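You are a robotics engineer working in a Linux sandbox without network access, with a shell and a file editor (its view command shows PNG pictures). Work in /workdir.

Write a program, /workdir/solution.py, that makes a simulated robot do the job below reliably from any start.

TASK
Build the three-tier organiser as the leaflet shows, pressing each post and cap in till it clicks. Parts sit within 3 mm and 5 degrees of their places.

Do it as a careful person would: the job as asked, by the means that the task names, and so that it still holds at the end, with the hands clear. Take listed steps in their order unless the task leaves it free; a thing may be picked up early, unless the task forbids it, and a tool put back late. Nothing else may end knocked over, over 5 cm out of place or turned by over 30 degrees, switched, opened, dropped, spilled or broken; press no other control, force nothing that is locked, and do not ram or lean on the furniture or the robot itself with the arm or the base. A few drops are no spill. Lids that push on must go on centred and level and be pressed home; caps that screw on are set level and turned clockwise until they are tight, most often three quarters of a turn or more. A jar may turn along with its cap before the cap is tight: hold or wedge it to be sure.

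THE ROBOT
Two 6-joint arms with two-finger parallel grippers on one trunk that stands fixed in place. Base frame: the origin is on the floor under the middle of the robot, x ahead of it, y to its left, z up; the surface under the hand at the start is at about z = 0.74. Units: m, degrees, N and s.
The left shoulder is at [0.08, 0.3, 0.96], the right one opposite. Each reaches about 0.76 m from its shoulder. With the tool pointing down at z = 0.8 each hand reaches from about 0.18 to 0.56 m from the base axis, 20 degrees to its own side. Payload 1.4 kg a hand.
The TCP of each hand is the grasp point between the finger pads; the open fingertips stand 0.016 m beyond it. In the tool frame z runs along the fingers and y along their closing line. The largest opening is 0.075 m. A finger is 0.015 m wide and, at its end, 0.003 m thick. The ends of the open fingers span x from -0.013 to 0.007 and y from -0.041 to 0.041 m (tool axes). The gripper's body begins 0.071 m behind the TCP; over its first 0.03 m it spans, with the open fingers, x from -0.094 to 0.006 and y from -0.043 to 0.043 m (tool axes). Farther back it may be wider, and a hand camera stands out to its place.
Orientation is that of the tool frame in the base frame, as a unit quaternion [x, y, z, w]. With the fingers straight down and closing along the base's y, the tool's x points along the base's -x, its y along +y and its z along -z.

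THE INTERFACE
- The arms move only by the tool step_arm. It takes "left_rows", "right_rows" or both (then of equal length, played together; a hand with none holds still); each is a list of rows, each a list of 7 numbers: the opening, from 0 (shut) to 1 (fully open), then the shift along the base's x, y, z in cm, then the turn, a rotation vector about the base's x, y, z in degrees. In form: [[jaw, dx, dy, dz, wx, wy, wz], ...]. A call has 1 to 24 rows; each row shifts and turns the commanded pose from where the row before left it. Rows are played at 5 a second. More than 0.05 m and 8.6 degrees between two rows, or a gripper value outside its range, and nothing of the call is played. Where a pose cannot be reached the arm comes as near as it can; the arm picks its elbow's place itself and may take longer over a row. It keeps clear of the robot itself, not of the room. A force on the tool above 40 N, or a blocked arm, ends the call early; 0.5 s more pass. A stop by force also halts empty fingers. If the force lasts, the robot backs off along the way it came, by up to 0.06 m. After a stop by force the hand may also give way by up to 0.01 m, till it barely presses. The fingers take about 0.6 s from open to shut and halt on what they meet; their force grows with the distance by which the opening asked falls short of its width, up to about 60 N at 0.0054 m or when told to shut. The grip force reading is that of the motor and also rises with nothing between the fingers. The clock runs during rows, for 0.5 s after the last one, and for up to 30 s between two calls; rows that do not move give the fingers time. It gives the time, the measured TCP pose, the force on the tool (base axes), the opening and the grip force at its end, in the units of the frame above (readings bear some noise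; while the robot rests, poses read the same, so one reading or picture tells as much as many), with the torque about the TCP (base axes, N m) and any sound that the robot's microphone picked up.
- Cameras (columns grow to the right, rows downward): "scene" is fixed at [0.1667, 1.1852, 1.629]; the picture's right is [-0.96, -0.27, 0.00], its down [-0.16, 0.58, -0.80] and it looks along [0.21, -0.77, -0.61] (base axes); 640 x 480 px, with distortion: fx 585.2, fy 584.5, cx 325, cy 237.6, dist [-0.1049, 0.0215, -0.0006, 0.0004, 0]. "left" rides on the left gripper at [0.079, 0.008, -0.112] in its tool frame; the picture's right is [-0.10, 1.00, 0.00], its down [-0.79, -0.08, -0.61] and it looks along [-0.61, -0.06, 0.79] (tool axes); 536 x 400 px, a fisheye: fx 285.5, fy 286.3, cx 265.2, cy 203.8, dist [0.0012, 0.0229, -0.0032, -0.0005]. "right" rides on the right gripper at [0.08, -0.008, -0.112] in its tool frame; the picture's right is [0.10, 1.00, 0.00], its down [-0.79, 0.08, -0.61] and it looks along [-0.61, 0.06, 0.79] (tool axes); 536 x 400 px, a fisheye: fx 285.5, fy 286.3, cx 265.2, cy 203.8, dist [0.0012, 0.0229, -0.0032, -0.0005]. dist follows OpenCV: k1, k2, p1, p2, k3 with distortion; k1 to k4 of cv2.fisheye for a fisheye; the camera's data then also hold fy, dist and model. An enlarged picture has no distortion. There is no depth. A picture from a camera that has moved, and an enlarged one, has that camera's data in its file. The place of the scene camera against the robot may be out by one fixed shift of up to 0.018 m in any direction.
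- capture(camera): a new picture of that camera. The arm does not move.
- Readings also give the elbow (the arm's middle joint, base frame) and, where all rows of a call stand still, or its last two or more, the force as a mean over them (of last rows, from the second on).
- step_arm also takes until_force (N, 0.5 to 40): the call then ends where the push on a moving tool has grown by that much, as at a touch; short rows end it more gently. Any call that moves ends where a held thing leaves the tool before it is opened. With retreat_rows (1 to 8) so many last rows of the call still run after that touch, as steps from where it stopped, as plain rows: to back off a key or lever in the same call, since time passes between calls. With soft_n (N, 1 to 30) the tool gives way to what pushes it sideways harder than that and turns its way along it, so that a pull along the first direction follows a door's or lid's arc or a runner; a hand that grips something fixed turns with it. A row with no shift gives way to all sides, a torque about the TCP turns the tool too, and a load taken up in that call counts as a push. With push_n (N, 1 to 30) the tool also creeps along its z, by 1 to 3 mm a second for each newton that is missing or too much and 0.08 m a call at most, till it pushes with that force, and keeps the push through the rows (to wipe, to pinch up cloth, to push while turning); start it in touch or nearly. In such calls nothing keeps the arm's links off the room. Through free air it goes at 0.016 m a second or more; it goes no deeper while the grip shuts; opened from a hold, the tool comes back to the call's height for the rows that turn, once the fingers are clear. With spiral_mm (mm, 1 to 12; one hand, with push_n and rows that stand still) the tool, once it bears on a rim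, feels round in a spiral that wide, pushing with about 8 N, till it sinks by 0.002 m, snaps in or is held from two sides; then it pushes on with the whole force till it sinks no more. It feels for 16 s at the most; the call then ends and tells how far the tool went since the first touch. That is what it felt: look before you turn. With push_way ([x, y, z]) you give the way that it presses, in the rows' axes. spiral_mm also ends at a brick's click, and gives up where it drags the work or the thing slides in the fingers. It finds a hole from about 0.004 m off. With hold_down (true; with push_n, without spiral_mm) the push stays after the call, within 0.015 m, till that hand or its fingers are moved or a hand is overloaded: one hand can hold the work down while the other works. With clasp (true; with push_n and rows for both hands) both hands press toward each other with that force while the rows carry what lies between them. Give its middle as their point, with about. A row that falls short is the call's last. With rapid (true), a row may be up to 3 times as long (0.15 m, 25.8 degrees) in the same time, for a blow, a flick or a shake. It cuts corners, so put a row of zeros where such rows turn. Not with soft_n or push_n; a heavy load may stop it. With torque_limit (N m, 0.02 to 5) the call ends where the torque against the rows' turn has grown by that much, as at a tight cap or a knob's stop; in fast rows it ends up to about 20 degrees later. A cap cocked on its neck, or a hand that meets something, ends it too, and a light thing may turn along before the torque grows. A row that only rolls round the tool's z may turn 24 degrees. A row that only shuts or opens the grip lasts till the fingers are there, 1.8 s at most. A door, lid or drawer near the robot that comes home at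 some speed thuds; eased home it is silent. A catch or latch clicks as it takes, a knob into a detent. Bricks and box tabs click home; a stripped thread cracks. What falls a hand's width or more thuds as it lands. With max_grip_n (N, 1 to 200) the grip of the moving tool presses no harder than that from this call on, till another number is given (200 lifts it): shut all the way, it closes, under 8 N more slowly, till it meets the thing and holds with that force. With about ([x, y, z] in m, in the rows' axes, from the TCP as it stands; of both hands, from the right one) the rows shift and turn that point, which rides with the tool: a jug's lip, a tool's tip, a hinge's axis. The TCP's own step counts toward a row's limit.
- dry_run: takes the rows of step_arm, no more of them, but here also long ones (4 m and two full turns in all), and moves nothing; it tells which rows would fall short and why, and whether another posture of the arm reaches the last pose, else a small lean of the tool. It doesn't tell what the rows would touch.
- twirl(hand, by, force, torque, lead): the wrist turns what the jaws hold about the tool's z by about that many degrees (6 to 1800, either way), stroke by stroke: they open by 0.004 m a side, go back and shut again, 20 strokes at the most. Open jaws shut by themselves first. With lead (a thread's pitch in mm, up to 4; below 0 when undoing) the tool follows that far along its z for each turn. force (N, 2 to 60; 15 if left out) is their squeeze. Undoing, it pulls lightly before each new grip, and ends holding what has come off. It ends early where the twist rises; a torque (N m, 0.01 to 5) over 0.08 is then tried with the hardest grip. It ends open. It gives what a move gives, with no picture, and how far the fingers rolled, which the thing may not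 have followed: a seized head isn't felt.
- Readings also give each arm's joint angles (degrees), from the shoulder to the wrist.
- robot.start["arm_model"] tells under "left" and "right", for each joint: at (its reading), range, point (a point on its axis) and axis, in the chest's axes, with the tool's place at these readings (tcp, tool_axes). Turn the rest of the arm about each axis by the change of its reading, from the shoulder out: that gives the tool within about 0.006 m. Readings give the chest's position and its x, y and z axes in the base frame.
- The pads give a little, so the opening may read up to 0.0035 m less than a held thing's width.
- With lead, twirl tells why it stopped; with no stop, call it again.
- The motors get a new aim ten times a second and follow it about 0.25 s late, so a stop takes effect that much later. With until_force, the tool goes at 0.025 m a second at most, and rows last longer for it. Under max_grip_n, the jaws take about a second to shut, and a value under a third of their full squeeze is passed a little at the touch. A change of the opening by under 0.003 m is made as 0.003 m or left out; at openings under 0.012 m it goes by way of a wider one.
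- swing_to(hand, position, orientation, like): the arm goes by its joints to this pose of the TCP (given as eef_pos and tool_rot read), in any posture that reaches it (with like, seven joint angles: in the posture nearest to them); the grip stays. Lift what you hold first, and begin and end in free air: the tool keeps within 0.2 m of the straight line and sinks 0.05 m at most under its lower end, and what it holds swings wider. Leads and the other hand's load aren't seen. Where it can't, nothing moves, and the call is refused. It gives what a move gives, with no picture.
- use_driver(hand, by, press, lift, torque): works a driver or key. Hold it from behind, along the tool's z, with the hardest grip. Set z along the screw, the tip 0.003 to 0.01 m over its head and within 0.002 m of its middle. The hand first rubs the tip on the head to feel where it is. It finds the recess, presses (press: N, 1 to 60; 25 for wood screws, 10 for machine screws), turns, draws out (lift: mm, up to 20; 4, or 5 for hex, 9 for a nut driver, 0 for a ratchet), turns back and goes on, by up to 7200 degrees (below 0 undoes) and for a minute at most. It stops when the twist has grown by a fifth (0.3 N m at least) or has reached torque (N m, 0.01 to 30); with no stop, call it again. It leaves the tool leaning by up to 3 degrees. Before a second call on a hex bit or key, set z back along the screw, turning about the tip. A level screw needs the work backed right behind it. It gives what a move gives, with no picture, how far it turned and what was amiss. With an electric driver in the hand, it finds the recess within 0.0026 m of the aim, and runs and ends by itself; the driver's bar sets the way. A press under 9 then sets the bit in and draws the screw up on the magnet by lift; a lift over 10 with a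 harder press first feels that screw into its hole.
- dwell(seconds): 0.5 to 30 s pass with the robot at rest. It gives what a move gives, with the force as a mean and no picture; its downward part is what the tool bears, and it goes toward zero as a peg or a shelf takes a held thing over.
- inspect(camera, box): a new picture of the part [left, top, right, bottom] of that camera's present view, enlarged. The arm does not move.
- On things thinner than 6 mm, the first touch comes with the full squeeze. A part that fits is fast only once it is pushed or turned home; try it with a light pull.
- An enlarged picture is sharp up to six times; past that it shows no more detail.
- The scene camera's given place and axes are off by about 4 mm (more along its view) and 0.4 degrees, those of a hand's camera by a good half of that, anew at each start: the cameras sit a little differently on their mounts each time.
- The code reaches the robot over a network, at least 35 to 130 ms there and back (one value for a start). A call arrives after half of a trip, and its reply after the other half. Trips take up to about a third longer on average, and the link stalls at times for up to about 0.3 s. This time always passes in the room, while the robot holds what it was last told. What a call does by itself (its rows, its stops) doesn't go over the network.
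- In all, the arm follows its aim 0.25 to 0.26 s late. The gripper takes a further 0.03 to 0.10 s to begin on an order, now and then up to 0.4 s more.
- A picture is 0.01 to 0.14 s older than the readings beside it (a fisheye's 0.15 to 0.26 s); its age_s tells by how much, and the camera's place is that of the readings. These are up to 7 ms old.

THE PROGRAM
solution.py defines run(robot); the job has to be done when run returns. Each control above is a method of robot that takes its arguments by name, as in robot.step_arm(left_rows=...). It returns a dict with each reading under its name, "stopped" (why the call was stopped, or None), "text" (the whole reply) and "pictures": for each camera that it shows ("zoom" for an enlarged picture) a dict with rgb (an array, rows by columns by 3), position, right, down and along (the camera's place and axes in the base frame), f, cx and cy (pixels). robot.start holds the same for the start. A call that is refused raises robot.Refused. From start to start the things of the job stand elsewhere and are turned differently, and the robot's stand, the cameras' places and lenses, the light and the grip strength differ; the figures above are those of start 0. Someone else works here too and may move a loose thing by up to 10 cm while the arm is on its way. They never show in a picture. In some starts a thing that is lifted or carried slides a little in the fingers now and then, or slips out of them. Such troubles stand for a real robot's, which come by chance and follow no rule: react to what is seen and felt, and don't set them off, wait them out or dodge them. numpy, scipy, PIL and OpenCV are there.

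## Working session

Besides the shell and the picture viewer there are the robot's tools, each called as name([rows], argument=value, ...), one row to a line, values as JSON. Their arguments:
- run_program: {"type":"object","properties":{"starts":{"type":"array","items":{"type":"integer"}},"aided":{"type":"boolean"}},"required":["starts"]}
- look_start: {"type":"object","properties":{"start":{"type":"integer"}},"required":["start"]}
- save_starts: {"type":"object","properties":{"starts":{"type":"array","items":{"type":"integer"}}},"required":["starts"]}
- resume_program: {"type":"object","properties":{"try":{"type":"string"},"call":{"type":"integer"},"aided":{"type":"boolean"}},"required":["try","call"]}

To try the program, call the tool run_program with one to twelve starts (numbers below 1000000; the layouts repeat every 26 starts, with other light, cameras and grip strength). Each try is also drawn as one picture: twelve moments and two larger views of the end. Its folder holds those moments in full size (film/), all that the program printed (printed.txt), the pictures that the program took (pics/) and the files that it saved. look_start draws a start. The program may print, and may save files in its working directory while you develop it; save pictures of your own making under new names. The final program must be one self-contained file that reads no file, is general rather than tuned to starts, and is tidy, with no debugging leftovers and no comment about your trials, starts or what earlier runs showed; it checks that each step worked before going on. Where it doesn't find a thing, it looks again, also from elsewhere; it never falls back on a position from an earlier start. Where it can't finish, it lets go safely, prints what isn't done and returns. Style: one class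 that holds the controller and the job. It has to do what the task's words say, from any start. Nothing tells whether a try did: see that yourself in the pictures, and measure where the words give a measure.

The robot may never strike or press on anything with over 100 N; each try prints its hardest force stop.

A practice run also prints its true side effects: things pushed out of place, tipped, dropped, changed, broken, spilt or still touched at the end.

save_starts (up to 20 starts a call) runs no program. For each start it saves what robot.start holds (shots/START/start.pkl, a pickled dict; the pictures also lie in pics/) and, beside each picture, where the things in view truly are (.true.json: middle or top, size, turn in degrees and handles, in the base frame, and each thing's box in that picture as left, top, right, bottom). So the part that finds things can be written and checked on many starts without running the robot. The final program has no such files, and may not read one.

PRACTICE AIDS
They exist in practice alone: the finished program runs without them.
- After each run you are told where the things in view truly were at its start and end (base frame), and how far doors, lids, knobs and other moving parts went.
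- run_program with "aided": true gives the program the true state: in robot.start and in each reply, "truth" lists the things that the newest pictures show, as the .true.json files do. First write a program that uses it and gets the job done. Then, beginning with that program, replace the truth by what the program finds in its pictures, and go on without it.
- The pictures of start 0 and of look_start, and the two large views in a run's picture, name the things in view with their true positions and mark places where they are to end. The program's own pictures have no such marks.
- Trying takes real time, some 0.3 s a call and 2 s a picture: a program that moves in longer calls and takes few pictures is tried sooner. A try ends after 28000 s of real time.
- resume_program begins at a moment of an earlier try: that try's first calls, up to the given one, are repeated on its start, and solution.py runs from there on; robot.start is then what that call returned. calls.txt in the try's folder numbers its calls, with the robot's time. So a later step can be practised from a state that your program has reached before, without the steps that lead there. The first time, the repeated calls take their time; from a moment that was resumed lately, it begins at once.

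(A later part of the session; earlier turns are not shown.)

run_program(starts=[4001,4003,4006,4008,4010,4013,4015,4017,4019,4021,4023,4025], aided=false)

```text
start 4001: the program ran to its end; ended at 837 s after 580 calls; force stops 0; side effects: none; picture: runs/037_start4001/film.png
truly, at the start (base frame, m): small cream tray middle [0.371, 0.044, 0.759], turned 9.0 degrees; small green tray middle [0.535, 0.28, 0.755], turned -141.0 degrees; small blue tray middle [0.59, -0.279, 0.755], turned 88.0 degrees; long post middle [0.33, 0.354, 0.8], turned -90.0 degrees; long post middle [0.33, 0.306, 0.8], turned -90.0 degrees; long post middle [0.33, 0.258, 0.8], turned -90.0 degrees; long post middle [0.33, 0.21, 0.8], turned -90.0 degrees; short post middle [0.407, -0.467, 0.75], turned -23.0 degrees; short post middle [0.26, -0.221, 0.75], turned 83.0 degrees; short post middle [0.52, -0.056, 0.75], turned 87.0 degrees; short post middle [0.487, -0.168, 0.75], turned -90.0 degrees; post cap middle [0.264, 0.207, 0.753], turned -179.0 degrees; post cap middle [0.444, 0.453, 0.753], turned -22.0 degrees; post cap middle [0.559, -0.143, 0.753], turned 37.0 degrees; post cap middle [0.413, -0.137, 0.753], turned -16.0 degrees; post holder middle [0.33, -0.27, 0.75], turned -90.0 degrees
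truly, at the end (base frame, m): small cream tray middle [0.343, 0.014, 0.759], turned -75.0 degrees; small green tray middle [0.343, 0.015, 0.873], turned 105.0 degrees; small blue tray middle [0.343, 0.015, 0.958], turned 105.0 degrees; long post middle [0.267, 0.085, 0.817], turned -137.0 degrees; long post middle [0.374, 0.113, 0.817], turned -111.0 degrees; long post middle [0.312, -0.085, 0.817], turned -111.0 degrees; long post middle [0.418, -0.057, 0.817], turned -83.0 degrees; short post middle [0.312, -0.085, 0.915], turned -57.0 degrees; short post middle [0.267, 0.086, 0.915], turned -28.0 degrees; short post middle [0.418, -0.056, 0.915], turned -67.0 degrees; short post middle [0.373, 0.114, 0.915], turned -59.0 degrees; post cap middle [0.267, 0.086, 0.975], turned 178.0 degrees; post cap middle [0.373, 0.114, 0.975], turned -70.0 degrees; post cap middle [0.418, -0.056, 0.975], turned 53.0 degrees; post cap middle [0.312, -0.085, 0.975], turned 0.0 degrees; post holder middle [0.33, 0.33, 0.75], turned -90.0 degrees
The organiser is built; all posts and caps clicked.

start 4003: the program ran to its end; ended at 1169 s after 741 calls; force stops 0; side effects: none; picture: runs/037_start4003/film.png
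truly, at the start (base frame, m): small cream tray middle [0.601, -0.097, 0.759], turned 86.0 degrees; small green tray middle [0.593, 0.157, 0.755], turned 178.0 degrees; small blue tray middle [0.608, -0.499, 0.755], turned -73.0 degrees; long post middle [0.413, 0.261, 0.8], turned -81.0 degrees; long post middle [0.421, 0.213, 0.8], turned -81.0 degrees; long post middle [0.428, 0.166, 0.8], turned -81.0 degrees; long post middle [0.436, 0.119, 0.8], turned -81.0 degrees; short post middle [0.434, -0.096, 0.75], turned 18.0 degrees; short post middle [0.357, -0.009, 0.75], turned 102.0 degrees; short post middle [0.415, -0.548, 0.75], turned 60.0 degrees; short post middle [0.33, -0.221, 0.75], turned 122.0 degrees; post cap middle [0.33, 0.33, 0.753], turned 149.0 degrees; post cap middle [0.482, 0.029, 0.753], turned -178.0 degrees; post cap middle [0.527, -0.164, 0.753], turned 143.0 degrees; post cap middle [0.477, -0.222, 0.753], turned -27.0 degrees; post holder middle [0.417, 0.237, 0.75], turned -81.0 degrees
truly, at the end (base frame, m): small cream tray middle [0.387, -0.027, 0.759], turned 90.0 degrees; small green tray middle [0.387, -0.027, 0.873], turned 90.0 degrees; small blue tray middle [0.387, -0.026, 0.958], turned 91.0 degrees; long post middle [0.332, 0.061, 0.817], turned 71.0 degrees; long post middle [0.442, 0.062, 0.817], turned 82.0 degrees; long post middle [0.332, -0.115, 0.817], turned -108.0 degrees; long post middle [0.442, -0.114, 0.817], turned 54.0 degrees; short post middle [0.333, -0.115, 0.915], turned 73.0 degrees; short post middle [0.443, -0.114, 0.915], turned -36.0 degrees; short post middle [0.331, 0.061, 0.915], turned -52.0 degrees; short post middle [0.441, 0.062, 0.915], turned -27.0 degrees; post cap middle [0.331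, 0.061, 0.975], turned 95.0 degrees; post cap middle [0.441, 0.062, 0.975], turned -177.0 degrees; post cap middle [0.333, -0.115, 0.975], turned -110.0 degrees; post cap middle [0.443, -0.114, 0.975], turned 137.0 degrees; post holder middle [0.393, -0.347, 0.75], turned -91.0 degrees
The organiser is built; all posts and caps clicked.

start 4006: the program ran to its end; ended at 1132 s after 733 calls; force stops 0; side effects: none; picture: runs/037_start4006/film.png
truly, at the start (base frame, m): small cream tray middle [0.536, 0.083, 0.759], turned 8.0 degrees; small green tray middle [0.581, 0.305, 0.755], turned -172.0 degrees; small blue tray middle [0.565, -0.24, 0.755], turned -85.0 degrees; long post middle [0.414, 0.368, 0.8], turned -92.0 degrees; long post middle [0.413, 0.32, 0.8], turned -92.0 degrees; long post middle [0.411, 0.272, 0.8], turned -92.0 degrees; long post middle [0.409, 0.224, 0.8], turned -92.0 degrees; short post middle [0.38, -0.044, 0.75], turned -66.0 degrees; short post middle [0.475, -0.439, 0.75], turned 8.0 degrees; short post middle [0.355, -0.35, 0.75], turned -66.0 degrees; short post middle [0.689, 0.021, 0.75], turned -121.0 degrees; post cap middle [0.342, 0.388, 0.753], turned 15.0 degrees; post cap middle [0.56, 0.435, 0.753], turned 134.0 degrees; post cap middle [0.652, -0.063, 0.753], turned -169.0 degrees; post cap middle [0.35, -0.14, 0.753], turned -31.0 degrees; post holder middle [0.43, -0.27, 0.75], turned -90.0 degrees
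truly, at the end (base frame, m): small cream tray middle [0.413, 0.017, 0.759], turned -89.0 degrees; small green tray middle [0.412, 0.016, 0.873], turned 91.0 degrees; small blue tray middle [0.412, 0.016, 0.958], turned -89.0 degrees; long post middle [0.359, -0.072, 0.817], turned 16.0 degrees; long post middle [0.469, -0.071, 0.817], turned -109.0 degrees; long post middle [0.467, 0.105, 0.817], turned -129.0 degrees; long post middle [0.357, 0.104, 0.817], turned -119.0 degrees; short post middle [0.468, -0.071, 0.915], turned 151.0 degrees; short post middle [0.358, -0.072, 0.915], turned 145.0 degrees; short post middle [0.356, 0.104, 0.915], turned -64.0 degrees; short post middle [0.466, 0.105, 0.915], turned -81.0 degrees; post cap middle [0.356, 0.103, 0.975], turned -30.0 degrees; post cap middle [0.466, 0.105, 0.975], turned 89.0 degrees; post cap middle [0.469, -0.071, 0.975], turned 164.0 degrees; post cap middle [0.359, -0.072, 0.975], turned -70.0 degrees; post holder middle [0.413, 0.344, 0.75], turned -92.0 degrees
The organiser is built; all posts and caps clicked.

start 4008: the program ran to its end; ended at 915 s after 613 calls; force stops 0; side effects: none; picture: runs/037_start4008/film.png
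truly, at the start (base frame, m): small cream tray middle [0.468, -0.133, 0.759], turned -86.0 degrees; small green tray middle [0.602, 0.223, 0.755], turned 78.0 degrees; small blue tray middle [0.58, -0.354, 0.755], turned -19.0 degrees; long post middle [0.38, 0.241, 0.8], turned -83.0 degrees; long post middle [0.386, 0.193, 0.8], turned -83.0 degrees; long post middle [0.392, 0.146, 0.8], turned -83.0 degrees; long post middle [0.398, 0.098, 0.8], turned -83.0 degrees; short post middle [0.323, -0.582, 0.75], turned 69.0 degrees; short post middle [0.457, -0.61, 0.75], turned 54.0 degrees; short post middle [0.635, -0.146, 0.75], turned -165.0 degrees; short post middle [0.434, -0.347, 0.75], turned 82.0 degrees; post cap middle [0.471, 0.321, 0.753], turned 98.0 degrees; post cap middle [0.589, -0.023, 0.753], turned 58.0 degrees; post cap middle [0.312, -0.356, 0.753], turned -105.0 degrees; post cap middle [0.31, -0.509, 0.753], turned -47.0 degrees; post holder middle [0.38, -0.42, 0.75], turned -90.0 degrees
truly, at the end (base frame, m): small cream tray middle [0.396, -0.046, 0.759], turned -91.0 degrees; small green tray middle [0.395, -0.047, 0.873], turned 89.0 degrees; small blue tray middle [0.395, -0.047, 0.958], turned 89.0 degrees; long post middle [0.343, 0.043, 0.817], turned 77.0 degrees; long post middle [0.453, 0.041, 0.817], turned -83.0 degrees; long post middle [0.339, -0.133, 0.817], turned -129.0 degrees; long post middle [0.449, -0.135, 0.817], turned -120.0 degrees; short post middle [0.452, 0.04, 0.915], turned 170.0 degrees; short post middle [0.339, -0.133, 0.915], turned 134.0 degrees; short post middle [0.342, 0.042, 0.915], turned 17.0 degrees; short post middle [0.449, -0.136, 0.915], turned -71.0 degrees; post cap middle [0.342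, 0.042, 0.975], turned 52.0 degrees; post cap middle [0.452, 0.04, 0.975], turned 58.0 degrees; post cap middle [0.448, -0.136, 0.975], turned -134.0 degrees; post cap middle [0.338, -0.134, 0.975], turned 14.0 degrees; post holder middle [0.38, -0.42, 0.75], turned -90.0 degrees
The organiser is built; all posts and caps clicked.

start 4010: the program ran to its end; ended at 1130 s after 730 calls; force stops 0; side effects: none; picture: runs/037_start4010/film.png
truly, at the start (base frame, m): small cream tray middle [0.681, 0.01, 0.759], turned 161.0 degrees; small green tray middle [0.572, 0.272, 0.755], turned 88.0 degrees; small blue tray middle [0.585, -0.43, 0.755], turned -94.0 degrees; long post middle [0.353, 0.253, 0.8], turned -85.0 degrees; long post middle [0.357, 0.205, 0.8], turned -85.0 degrees; long post middle [0.361, 0.157, 0.8], turned -85.0 degrees; long post middle [0.365, 0.109, 0.8], turned -85.0 degrees; short post middle [0.42, -0.152, 0.75], turned -5.0 degrees; short post middle [0.372, -0.539, 0.75], turned 89.0 degrees; short post middle [0.541, -0.159, 0.75], turned -11.0 degrees; short post middle [0.49, 0.003, 0.75], turned 127.0 degrees; post cap middle [0.479, 0.413, 0.753], turned 3.0 degrees; post cap middle [0.451, 0.274, 0.753], turned -143.0 degrees; post cap middle [0.501, -0.286, 0.753], turned 58.0 degrees; post cap middle [0.398, 0.009, 0.753], turned 139.0 degrees; post holder middle [0.355, 0.229, 0.75], turned -85.0 degrees
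truly, at the end (base frame, m): small cream tray middle [0.409, -0.032, 0.759], turned 90.0 degrees; small green tray middle [0.408, -0.033, 0.873], turned 90.0 degrees; small blue tray middle [0.408, -0.033, 0.958], turned -90.0 degrees; long post middle [0.354, 0.056, 0.817], turned 60.0 degrees; long post middle [0.464, 0.056, 0.817], turned 67.0 degrees; long post middle [0.354, -0.12, 0.817], turned -93.0 degrees; long post middle [0.464, -0.12, 0.817], turned -123.0 degrees; short post middle [0.354, 0.055, 0.915], turned 120.0 degrees; short post middle [0.464, 0.055, 0.915], turned 163.0 degrees; short post middle [0.353, -0.121, 0.915], turned 90.0 degrees; short post middle [0.463, -0.121, 0.915], turned 150.0 degrees; post cap middle [0.464, 0.054, 0.975], turned -46.0 degrees; post cap middle [0.354, 0.055, 0.975], turned -177.0 degrees; post cap middle [0.353, -0.121, 0.975], turned 85.0 degrees; post cap middle [0.463, -0.122, 0.975], turned 122.0 degrees; post holder middle [0.38, -0.32, 0.75], turned -90.0 degrees
The organiser is built; all posts and caps clicked.

start 4013: the program ran to its end; ended at 989 s after 690 calls; force stops 0; side effects: none; picture: runs/037_start4013/film.png
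truly, at the start (base frame, m): small cream tray middle [0.572, -0.047, 0.759], turned 111.0 degrees; small green tray middle [0.59, 0.2, 0.755], turned -88.0 degrees; small blue tray middle [0.679, -0.309, 0.755], turned 90.0 degrees; long post middle [0.412, 0.218, 0.8], turned -86.0 degrees; long post middle [0.416, 0.17, 0.8], turned -86.0 degrees; long post middle [0.419, 0.122, 0.8], turned -86.0 degrees; long post middle [0.423, 0.074, 0.8], turned -86.0 degrees; short post middle [0.381, -0.021, 0.75], turned 63.0 degrees; short post middle [0.396, -0.575, 0.75], turned -32.0 degrees; short post middle [0.571, -0.281, 0.75], turned 78.0 degrees; short post middle [0.545, -0.44, 0.75], turned 172.0 degrees; post cap middle [0.6, 0.361, 0.753], turned -67.0 degrees; post cap middle [0.491, 0.206, 0.753], turned 100.0 degrees; post cap middle [0.56, -0.201, 0.753], turned 3.0 degrees; post cap middle [0.36, -0.317, 0.753], turned 24.0 degrees; post holder middle [0.43, -0.32, 0.75], turned -90.0 degrees
truly, at the end (base frame, m): small cream tray middle [0.43, -0.059, 0.759], turned -91.0 degrees; small green tray middle [0.43, -0.059, 0.873], turned -91.0 degrees; small blue tray middle [0.43, -0.06, 0.958], turned 90.0 degrees; long post middle [0.376, 0.03, 0.817], turned 65.0 degrees; long post middle [0.486, 0.029, 0.817], turned -86.0 degrees; long post middle [0.484, -0.147, 0.817], turned 30.0 degrees; long post middle [0.374, -0.146, 0.817], turned -86.0 degrees; short post middle [0.484, -0.148, 0.915], turned 80.0 degrees; short post middle [0.374, -0.147, 0.915], turned -72.0 degrees; short post middle [0.376, 0.029, 0.915], turned 155.0 degrees; short post middle [0.486, 0.028, 0.915], turned -127.0 degrees; post cap middle [0.376, 0.029, 0.975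], turned -112.0 degrees; post cap middle [0.486, 0.028, 0.975], turned 80.0 degrees; post cap middle [0.484, -0.148, 0.975], turned 18.0 degrees; post cap middle [0.374, -0.147, 0.975], turned 50.0 degrees; post holder middle [0.43, -0.32, 0.75], turned -90.0 degrees
The organiser is built; all posts and caps clicked.

start 4015: the program ran to its end; ended at 1057 s after 674 calls; force stops 0; side effects: none; picture: runs/037_start4015/film.png
truly, at the start (base frame, m): small cream tray middle [0.569, -0.094, 0.759], turned -120.0 degrees; small green tray middle [0.517, 0.22, 0.755], turned 120.0 degrees; small blue tray middle [0.529, -0.32, 0.755], turned -177.0 degrees; long post middle [0.321, 0.221, 0.8], turned -94.0 degrees; long post middle [0.318, 0.173, 0.8], turned -94.0 degrees; long post middle [0.315, 0.125, 0.8], turned -94.0 degrees; long post middle [0.312, 0.078, 0.8], turned -94.0 degrees; short post middle [0.294, -0.125, 0.75], turned -39.0 degrees; short post middle [0.365, -0.037, 0.75], turned -11.0 degrees; short post middle [0.327, 0.01, 0.75], turned 12.0 degrees; short post middle [0.437, -0.58, 0.75], turned -166.0 degrees; post cap middle [0.246, 0.274, 0.753], turned -88.0 degrees; post cap middle [0.312, 0.453, 0.753], turned 50.0 degrees; post cap middle [0.457, -0.493, 0.753], turned -108.0 degrees; post cap middle [0.316, -0.556, 0.753], turned 21.0 degrees; post holder middle [0.33, -0.37, 0.75], turned -90.0 degrees
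truly, at the end (base frame, m): small cream tray middle [0.374, -0.027, 0.759], turned -134.0 degrees; small green tray middle [0.373, -0.028, 0.873], turned 46.0 degrees; small blue tray middle [0.373, -0.028, 0.958], turned -134.0 degrees; long post middle [0.396, 0.074, 0.817], turned 77.0 degrees; long post middle [0.273, -0.052, 0.817], turned -111.0 degrees; long post middle [0.475, -0.003, 0.817], turned 69.0 degrees; long post middle [0.352, -0.129, 0.817], turned -84.0 degrees; short post middle [0.351, -0.129, 0.915], turned -116.0 degrees; short post middle [0.396, 0.074, 0.915], turned -107.0 degrees; short post middle [0.273, -0.052, 0.915], turned 99.0 degrees; short post middle [0.474, -0.003, 0.915], turned -95.0 degrees; post cap middle [0.474, -0.004, 0.975], turned -125.0 degrees; post cap middle [0.396, 0.073, 0.975], turned -22.0 degrees; post cap middle [0.351, -0.13, 0.975], turned -51.0 degrees; post cap middle [0.272, -0.052, 0.975], turned 112.0 degrees; post holder middle [0.33, -0.37, 0.75], turned -90.0 degrees
The organiser is built; all posts and caps clicked.

start 4017: the program ran to its end; ended at 904 s after 626 calls; force stops 0; side effects: none; picture: runs/037_start4017/film.png
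truly, at the start (base frame, m): small cream tray middle [0.502, -0.032, 0.759], turned -106.0 degrees; small green tray middle [0.535, 0.256, 0.755], turned -144.0 degrees; small blue tray middle [0.565, -0.406, 0.755], turned 155.0 degrees; long post middle [0.338, 0.205, 0.8], turned -89.0 degrees; long post middle [0.339, 0.157, 0.8], turned -89.0 degrees; long post middle [0.34, 0.109, 0.8], turned -89.0 degrees; long post middle [0.341, 0.061, 0.8], turned -89.0 degrees; short post middle [0.339, -0.03, 0.75], turned -34.0 degrees; short post middle [0.528, -0.199, 0.75], turned 49.0 degrees; short post middle [0.336, -0.595, 0.75], turned -10.0 degrees; short post middle [0.343, -0.179, 0.75], turned -16.0 degrees; post cap middle [0.412, 0.495, 0.753], turned 29.0 degrees; post cap middle [0.353, 0.371, 0.753], turned -73.0 degrees; post cap middle [0.669, -0.15, 0.753], turned -91.0 degrees; post cap middle [0.431, -0.634, 0.753], turned 45.0 degrees; post holder middle [0.38, -0.37, 0.75], turned -90.0 degrees
truly, at the end (base frame, m): small cream tray middle [0.424, -0.016, 0.759], turned -135.0 degrees; small green tray middle [0.424, -0.017, 0.873], turned -135.0 degrees; small blue tray middle [0.423, -0.017, 0.958], turned -135.0 degrees; long post middle [0.448, 0.085, 0.817], turned 83.0 degrees; long post middle [0.401, -0.118, 0.817], turned 57.0 degrees; long post middle [0.526, 0.007, 0.817], turned 118.0 degrees; long post middle [0.323, -0.04, 0.817], turned 84.0 degrees; short post middle [0.525, 0.006, 0.915], turned -126.0 degrees; short post middle [0.323, -0.04, 0.915], turned -61.0 degrees; short post middle [0.4, -0.118, 0.915], turned -82.0 degrees; short post middle [0.447, 0.084, 0.915], turned 81.0 degrees; post cap middle [0.447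, 0.084, 0.975], turned -25.0 degrees; post cap middle [0.322, -0.04, 0.975], turned -144.0 degrees; post cap middle [0.524, 0.006, 0.975], turned -73.0 degrees; post cap middle [0.4, -0.118, 0.975], turned 103.0 degrees; post holder middle [0.38, -0.37, 0.75], turned -90.0 degrees
The organiser is built; all posts and caps clicked.

start 4019: the program ran to its end; ended at 1212 s after 720 calls; force stops 0; side effects: none; picture: runs/037_start4019/film.png
truly, at the start (base frame, m): small cream tray middle [0.637, -0.141, 0.759], turned -53.0 degrees; small green tray middle [0.557, 0.322, 0.755], turned -44.0 degrees; small blue tray middle [0.613, -0.472, 0.755], turned -118.0 degrees; long post middle [0.366, 0.211, 0.8], turned -85.0 degrees; long post middle [0.37, 0.163, 0.8], turned -85.0 degrees; long post middle [0.374, 0.115, 0.8], turned -85.0 degrees; long post middle [0.378, 0.067, 0.8], turned -85.0 degrees; short post middle [0.493, -0.208, 0.75], turned -93.0 degrees; short post middle [0.439, -0.6, 0.75], turned 104.0 degrees; short post middle [0.288, -0.202, 0.75], turned -104.0 degrees; short post middle [0.415, -0.181, 0.75], turned -169.0 degrees; post cap middle [0.461, 0.001, 0.753], turned -90.0 degrees; post cap middle [0.411, -0.11, 0.753], turned -23.0 degrees; post cap middle [0.369, -0.623, 0.753], turned -129.0 degrees; post cap middle [0.304, -0.35, 0.753], turned -48.0 degrees; post holder middle [0.368, 0.187, 0.75], turned -85.0 degrees
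truly, at the end (base frame, m): small cream tray middle [0.395, -0.044, 0.759], turned 1.0 degrees; small green tray middle [0.396, -0.044, 0.873], turned 1.0 degrees; small blue tray middle [0.396, -0.044, 0.958], turned -179.0 degrees; long post middle [0.308, -0.101, 0.817], turned -112.0 degrees; long post middle [0.483, 0.012, 0.817], turned -74.0 degrees; long post middle [0.484, -0.098, 0.817], turned 41.0 degrees; long post middle [0.307, 0.009, 0.817], turned -56.0 degrees; short post middle [0.308, -0.1, 0.915], turned -17.0 degrees; short post middle [0.483, 0.012, 0.915], turned -161.0 degrees; short post middle [0.307, 0.009, 0.915], turned -68.0 degrees; short post middle [0.484, -0.098, 0.915], turned -98.0 degrees; post cap middle [0.307, 0.009, 0.975], turned -88.0 degrees; post cap middle [0.485, -0.098, 0.975], turned -21.0 degrees; post cap middle [0.309, -0.101, 0.975], turned -37.0 degrees; post cap middle [0.483, 0.012, 0.975], turned -74.0 degrees; post holder middle [0.38, -0.42, 0.75], turned -90.0 degrees
The organiser is built; all posts and caps clicked.

start 4021: the program ran to its end; ended at 984 s after 628 calls; force stops 0; side effects: none; picture: runs/037_start4021/film.png
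truly, at the start (base frame, m): small cream tray middle [0.566, -0.047, 0.759], turned -164.0 degrees; small green tray middle [0.559, 0.285, 0.755], turned 157.0 degrees; small blue tray middle [0.597, -0.357, 0.755], turned -78.0 degrees; long post middle [0.38, 0.254, 0.8], turned -90.0 degrees; long post middle [0.38, 0.206, 0.8], turned -90.0 degrees; long post middle [0.38, 0.158, 0.8], turned -90.0 degrees; long post middle [0.38, 0.11, 0.8], turned -90.0 degrees; short post middle [0.374, -0.055, 0.75], turned 58.0 degrees; short post middle [0.294, -0.252, 0.75], turned 123.0 degrees; short post middle [0.313, -0.385, 0.75], turned -76.0 degrees; short post middle [0.329, -0.58, 0.75], turned -52.0 degrees; post cap middle [0.309, 0.299, 0.753], turned -164.0 degrees; post cap middle [0.515, 0.128, 0.753], turned -102.0 degrees; post cap middle [0.451, -0.224, 0.753], turned -31.0 degrees; post cap middle [0.296, -0.492, 0.753], turned -133.0 degrees; post holder middle [0.38, 0.23, 0.75], turned -90.0 degrees
truly, at the end (base frame, m): small cream tray middle [0.405, -0.039, 0.759], turned -134.0 degrees; small green tray middle [0.405, -0.038, 0.873], turned 45.0 degrees; small blue tray middle [0.405, -0.038, 0.958], turned 45.0 degrees; long post middle [0.304, -0.063, 0.817], turned -117.0 degrees; long post middle [0.506, -0.014, 0.817], turned -70.0 degrees; long post middle [0.383, -0.14, 0.817], turned -90.0 degrees; short post middle [0.304, -0.062, 0.915], turned -89.0 degrees; short post middle [0.506, -0.014, 0.915], turned -82.0 degrees; short post middle [0.383, -0.14, 0.915], turned 127.0 degrees; post cap middle [0.428, 0.063, 0.975], turned -129.0 degrees; post cap middle [0.506, -0.015, 0.975], turned -75.0 degrees; post cap middle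 [0.304, -0.062, 0.975], turned 4.0 degrees; post cap middle [0.382, -0.139, 0.975], turned -62.0 degrees; post holder middle [0.38, -0.37, 0.75], turned -90.0 degrees; post holder middle [0.379, 0.23, 0.75], turned -90.0 degrees
The organiser is built; all posts and caps clicked.

start 4023: the program ran to its end; ended at 1082 s after 689 calls; force stops 0; side effects: none; picture: runs/037_start4023/film.png
truly, at the start (base frame, m): small cream tray middle [0.49, -0.07, 0.759], turned -90.0 degrees; small green tray middle [0.549, 0.183, 0.755], turned 54.0 degrees; small blue tray middle [0.699, -0.27, 0.755], turned -171.0 degrees; long post middle [0.387, 0.247, 0.8], turned -88.0 degrees; long post middle [0.388, 0.199, 0.8], turned -88.0 degrees; long post middle [0.39, 0.151, 0.8], turned -88.0 degrees; long post middle [0.391, 0.103, 0.8], turned -88.0 degrees; short post middle [0.524, -0.354, 0.75], turned -152.0 degrees; short post middle [0.628, -0.046, 0.75], turned 137.0 degrees; short post middle [0.577, -0.439, 0.75], turned 71.0 degrees; short post middle [0.351, -0.155, 0.75], turned -154.0 degrees; post cap middle [0.32, 0.223, 0.753], turned -70.0 degrees; post cap middle [0.556, 0.351, 0.753], turned -179.0 degrees; post cap middle [0.506, -0.236, 0.753], turned -88.0 degrees; post cap middle [0.323, -0.431, 0.753], turned 92.0 degrees; post holder middle [0.388, 0.223, 0.75], turned -88.0 degrees
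truly, at the end (base frame, m): small cream tray middle [0.381, -0.03, 0.759], turned -90.0 degrees; small green tray middle [0.381, -0.03, 0.873], turned -90.0 degrees; small blue tray middle [0.381, -0.03, 0.958], turned -90.0 degrees; long post middle [0.326, 0.059, 0.817], turned 58.0 degrees; long post middle [0.436, 0.058, 0.817], turned 64.0 degrees; long post middle [0.325, -0.117, 0.817], turned -97.0 degrees; long post middle [0.435, -0.118, 0.817], turned 37.0 degrees; short post middle [0.436, -0.118, 0.915], turned 114.0 degrees; short post middle [0.436, 0.058, 0.915], turned -117.0 degrees; short post middle [0.326, -0.118, 0.915], turned -81.0 degrees; short post middle [0.326, 0.058, 0.915], turned -159.0 degrees; post cap middle [0.436, 0.058, 0.975], turned -125.0 degrees; post cap middle [0.326, 0.058, 0.975], turned 135.0 degrees; post cap middle [0.326, -0.118, 0.975], turned -60.0 degrees; post cap middle [0.436, -0.118, 0.975], turned 146.0 degrees; post holder middle [0.38, -0.37, 0.75], turned -90.0 degrees
The organiser is built; all posts and caps clicked.

start 4025: the program ran to its end; ended at 1602 s after 974 calls; force stops 0; side effects: rk knob3 on the floor; picture: runs/037_start4025/film.png
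truly, at the start (base frame, m): small cream tray middle [0.699, 0.043, 0.759], turned 54.0 degrees; small green tray middle [0.692, 0.301, 0.755], turned -126.0 degrees; small blue tray middle [0.694, -0.293, 0.755], turned -103.0 degrees; long post middle [0.451, 0.24, 0.8], turned -101.0 degrees; long post middle [0.442, 0.193, 0.8], turned -101.0 degrees; long post middle [0.432, 0.146, 0.8], turned -101.0 degrees; long post middle [0.423, 0.099, 0.8], turned -101.0 degrees; short post middle [0.502, 0.041, 0.75], turned -8.0 degrees; short post middle [0.506, -0.119, 0.75], turned 179.0 degrees; short post middle [0.539, -0.055, 0.75], turned -125.0 degrees; short post middle [0.499, -0.523, 0.75], turned -123.0 degrees; post cap middle [0.54, 0.33, 0.753], turned -8.0 degrees; post cap middle [0.463, 0.449, 0.753], turned 0.0 degrees; post cap middle [0.414, -0.499, 0.753], turned -124.0 degrees; post cap middle [0.391, -0.443, 0.753], turned -134.0 degrees; post holder middle [0.446, 0.216, 0.75], turned -101.0 degrees
truly, at the end (base frame, m): small cream tray middle [0.451, -0.04, 0.759], turned 90.0 degrees; small green tray middle [0.451, -0.039, 0.873], turned 90.0 degrees; small blue tray middle [0.694, -0.293, 0.755], turned -103.0 degrees; long post middle [0.505, 0.049, 0.817], turned 42.0 degrees; long post middle [0.396, -0.128, 0.817], turned -110.0 degrees; long post middle [0.506, -0.127, 0.817], turned -146.0 degrees; long post middle [0.395, 0.048, 0.817], turned -119.0 degrees; short post middle [0.503, -0.33, 0.771], turned -108.0 degrees; short post middle [0.458, -0.245, 0.763], turned -109.0 degrees; short post middle [0.395, 0.049, 0.915], turned -128.0 degrees; short post middle [0.396, -0.127, 0.915], turned 125.0 degrees; post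 cap middle [0.54, 0.33, 0.753], turned -8.0 degrees; post cap middle [0.463, 0.449, 0.753], turned 0.0 degrees; post cap middle [0.414, -0.499, 0.753], turned -124.0 degrees; post holder middle [0.503, -0.32, 0.75], turned -88.0 degrees; post holder middle [0.445, 0.215, 0.75], turned -101.0 degrees
Stopped, since cannot find the short post. Not fitted: 2 x short post, 1 x blue tray, 4 x cap.
```

View /workdir/runs/037_start4025/film.png

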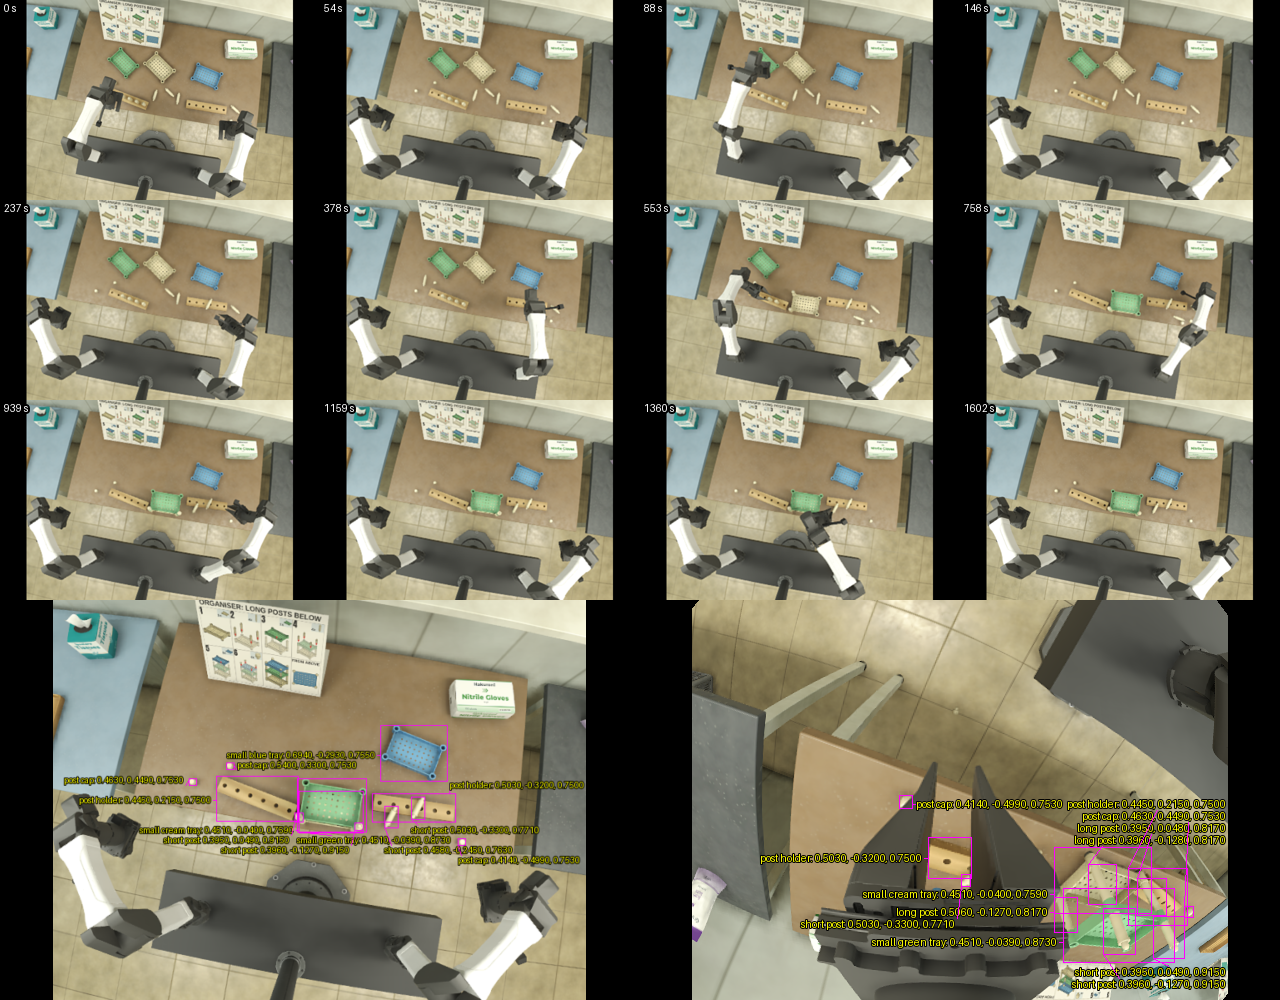

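```bash
cd /workdir && ls runs/037_start4025 && ls runs/037_start4025/pics | wc -l && cat runs/037_start4025/printed.txt && wc -l runs/037_start4025/calls.txt; ls; ls src x 2>/dev/null
```

```text
calls.txt
film
film.png
pics
printed.txt
solution.py
838
Stopped, since cannot find the short post. Not fitted: 2 x short post, 1 x blue tray, 4 x cap.
974 runs/037_start4025/calls.txt
__pycache__
_all.py
_allsrc_028.py
_allsrc_029.py
build.py
dev.py
devtail.py
ed.py
fr.py
fr2.py
fr3.py
fr4.py
fr5.py
fr6.py
mont.py
notes.txt
nt.sh
old
pics
plot.py
runs
shots
sim.py
solution.py
src
st.sh
start0
t1.py
t10.py
t11.py
t12.py
t13.py
t14.py
t15.py
t16.py
t17.py
t18.py
t19.py
t2.py
t20.py
t21.py
t22.py
t23.py
t24.py
t25.py
t26.py
t27.py
t28.py
t29.py
t3.py
t30.py
t31.py
t32.py
t33.py
t34.py
t35.py
t36.py
t37.py
t38.py
t39.py
t4.py
t40.py
t41.py
t42.py
t43.py
t44.py
t45.py
t46.py
t47.py
t48.py
t49.py
t5.py
t50.py
t51.py
t52.py
t53.py
t54.py
t55.py
t56.py
t57.py
t58.py
t59.py
t6.py
t60.py
t61.py
t62.py
t63.py
t64.py
t65.py
t66.py
t7.py
t8.py
t9.py
top.py
truth.py
x
zooms.pkl
src:
a_base.py
b_shapes.py
c_vision.py
d_calib.py
e_world.py
ee_grasps.py
f_control.py
g_see.py
h_move.py
i_plan.py
j_handle.py
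k_build.py

x:
batch_29.pkl
batch_30.pkl
batch_31.pkl
batch_33.pkl
batch_34.pkl
batch_35.pkl
batch_36.pkl
batch_43.pkl
batch_47.pkl
batch_51.pkl
case_28_32_536.pkl
case_28_34_266.pkl
cases_31.pkl
cases_31.txt
cases_32.txt
cases_34.pkl
cases_34.txt
cases_35.pkl
cases_35.txt
cases_36.txt
cases_43.pkl
cases_43.txt
e.py
entry.py
first_complete.py
full.py
obs_28_29.pkl
obs_28_30.pkl
obs_28_31.pkl
obs_28_32.pkl
obs_28_32b.pkl
obs_28_33.pkl
obs_28_34.pkl
obs_28_35.pkl
obs_28_36.pkl
obs_28_37.pkl
obs_28_43.pkl
obs_28_47.pkl
obs_28_51.pkl
obs_29.txt
obs_30.txt
obs_31.txt
obs_33.txt
obs_34.txt
obs_35.txt
obs_36.txt
obs_37.txt
obs_43.txt
obs_47.txt
obs_51.txt
pool.pkl
sights.npy
sim_all.txt
sim_all3.txt
survey.py
swing.py
worlds
```

View /workdir/runs/037_start4021/film.png

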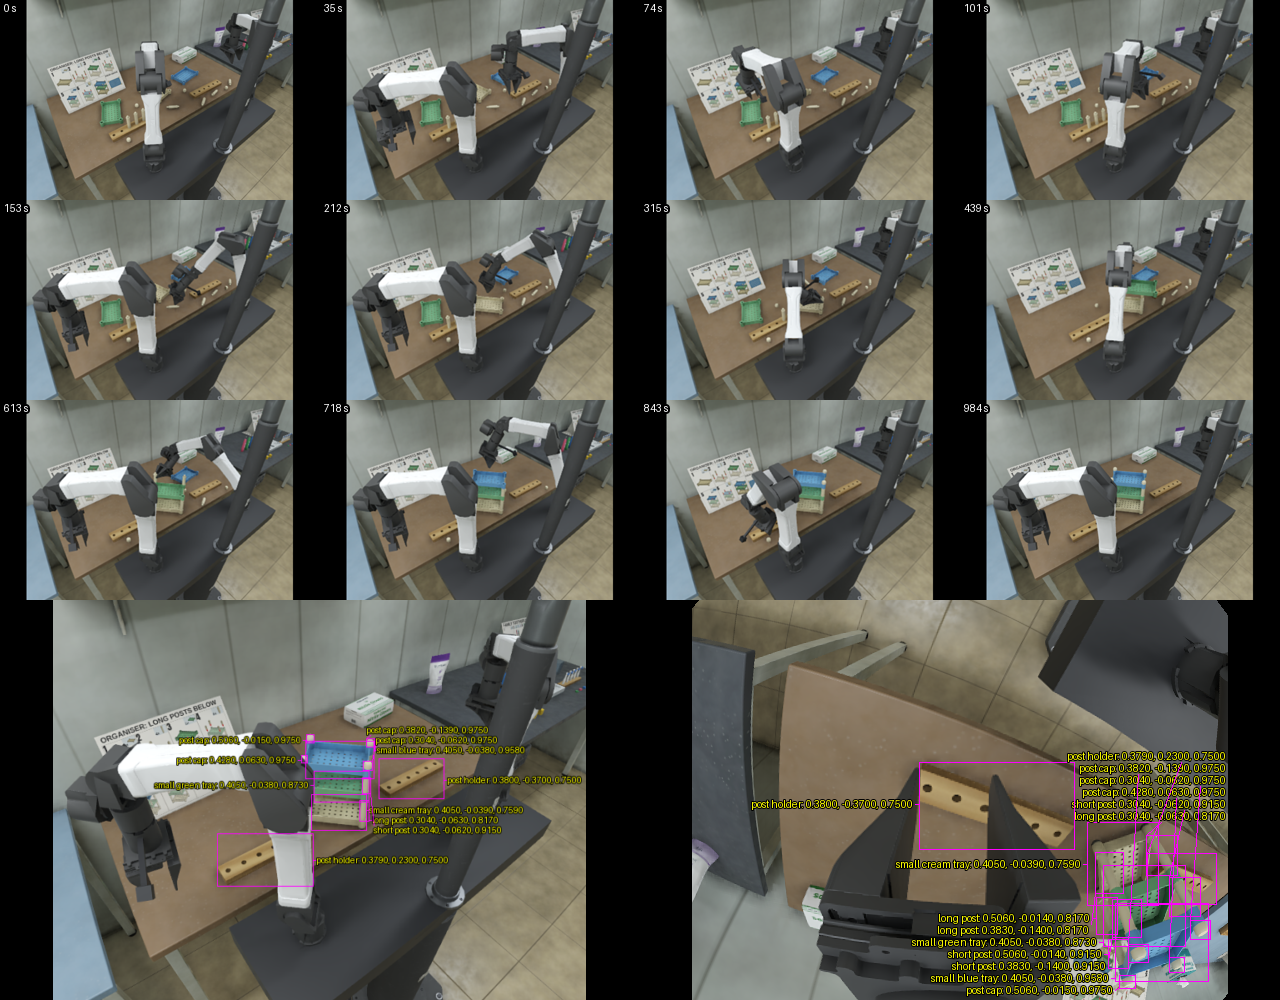

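```bash
cd /workdir; ls runs/037_start4025/film; sed -n 1,400p runs/037_start4025/calls.txt | cut -c1-150 | awk 'NR>60 && NR<330' | head -60; cat build.py; wc -l src/*.py
```

```text
00_0s.png
01_54s.png
02_88s.png
03_146s.png
04_237s.png
05_378s.png
06_553s.png
07_758s.png
08_939s.png
09_1159s.png
10_1360s.png
11_1602s.png
61 95.6 s step_arm
62 95.6 s capture
63 96.9 s inspect
64 97.1 s inspect
65 98.5 s inspect
66 99.9 s inspect
67 101.2 s inspect
68 105.8 s step_arm
69 105.8 s capture
70 107.4 s inspect
71 107.8 s inspect
72 108.2 s inspect
73 108.6 s inspect
74 109.0 s inspect
75 110.2 s inspect
76 111.5 s inspect
77 112.6 s inspect
78 113.9 s inspect
79 114.9 s inspect
80 119.0 s step_arm
81 119.0 s capture
82 121.0 s inspect
83 121.4 s inspect
84 121.7 s inspect
85 122.8 s inspect
86 127.7 s step_arm
87 127.7 s capture
88 129.9 s inspect
89 130.2 s inspect
90 131.5 s inspect
91 136.2 s step_arm
92 136.2 s capture
93 139.9 s step_arm
94 139.9 s capture
95 141.5 s inspect
96 141.9 s inspect
97 143.1 s inspect
98 146.5 s step_arm
99 146.5 s capture
100 148.1 s inspect
101 148.4 s inspect
102 148.8 s inspect
103 149.1 s inspect
104 149.5 s inspect
105 149.8 s inspect
106 150.2 s inspect
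107 151.5 s inspect
108 152.8 s inspect
109 154.1 s inspect
110 155.4 s inspect
111 156.7 s inspect
112 166.5 s step_arm
113 171.9 s step_arm
114 174.2 s step_arm
115 174.2 s inspect
116 175.6 s step_arm
117 176.6 s step_arm
118 176.7 s inspect
119 177.9 s step_arm
120 178.8 s step_arm
import glob,sys,re
s=''.join(open(f).read() for f in sorted(glob.glob('/workdir/src/*.py')))
if len(sys.argv)>1: s+=open('/workdir/devtail.py').read()+'\n'+open(sys.argv[1]).read()
else: s=re.sub(r'(?m)^ +(note|status|audit|checkpoint|remark)\(.*\n','',s)
open('/workdir/solution.py','w').write(s); compile(s,'solution.py','exec')
   190 src/a_base.py
   279 src/b_shapes.py
   215 src/c_vision.py
   108 src/d_calib.py
   199 src/e_world.py
   120 src/ee_grasps.py
   232 src/f_control.py
   334 src/g_see.py
    96 src/h_move.py
   221 src/i_plan.py
   128 src/j_handle.py
   262 src/k_build.py
  2384 total
```

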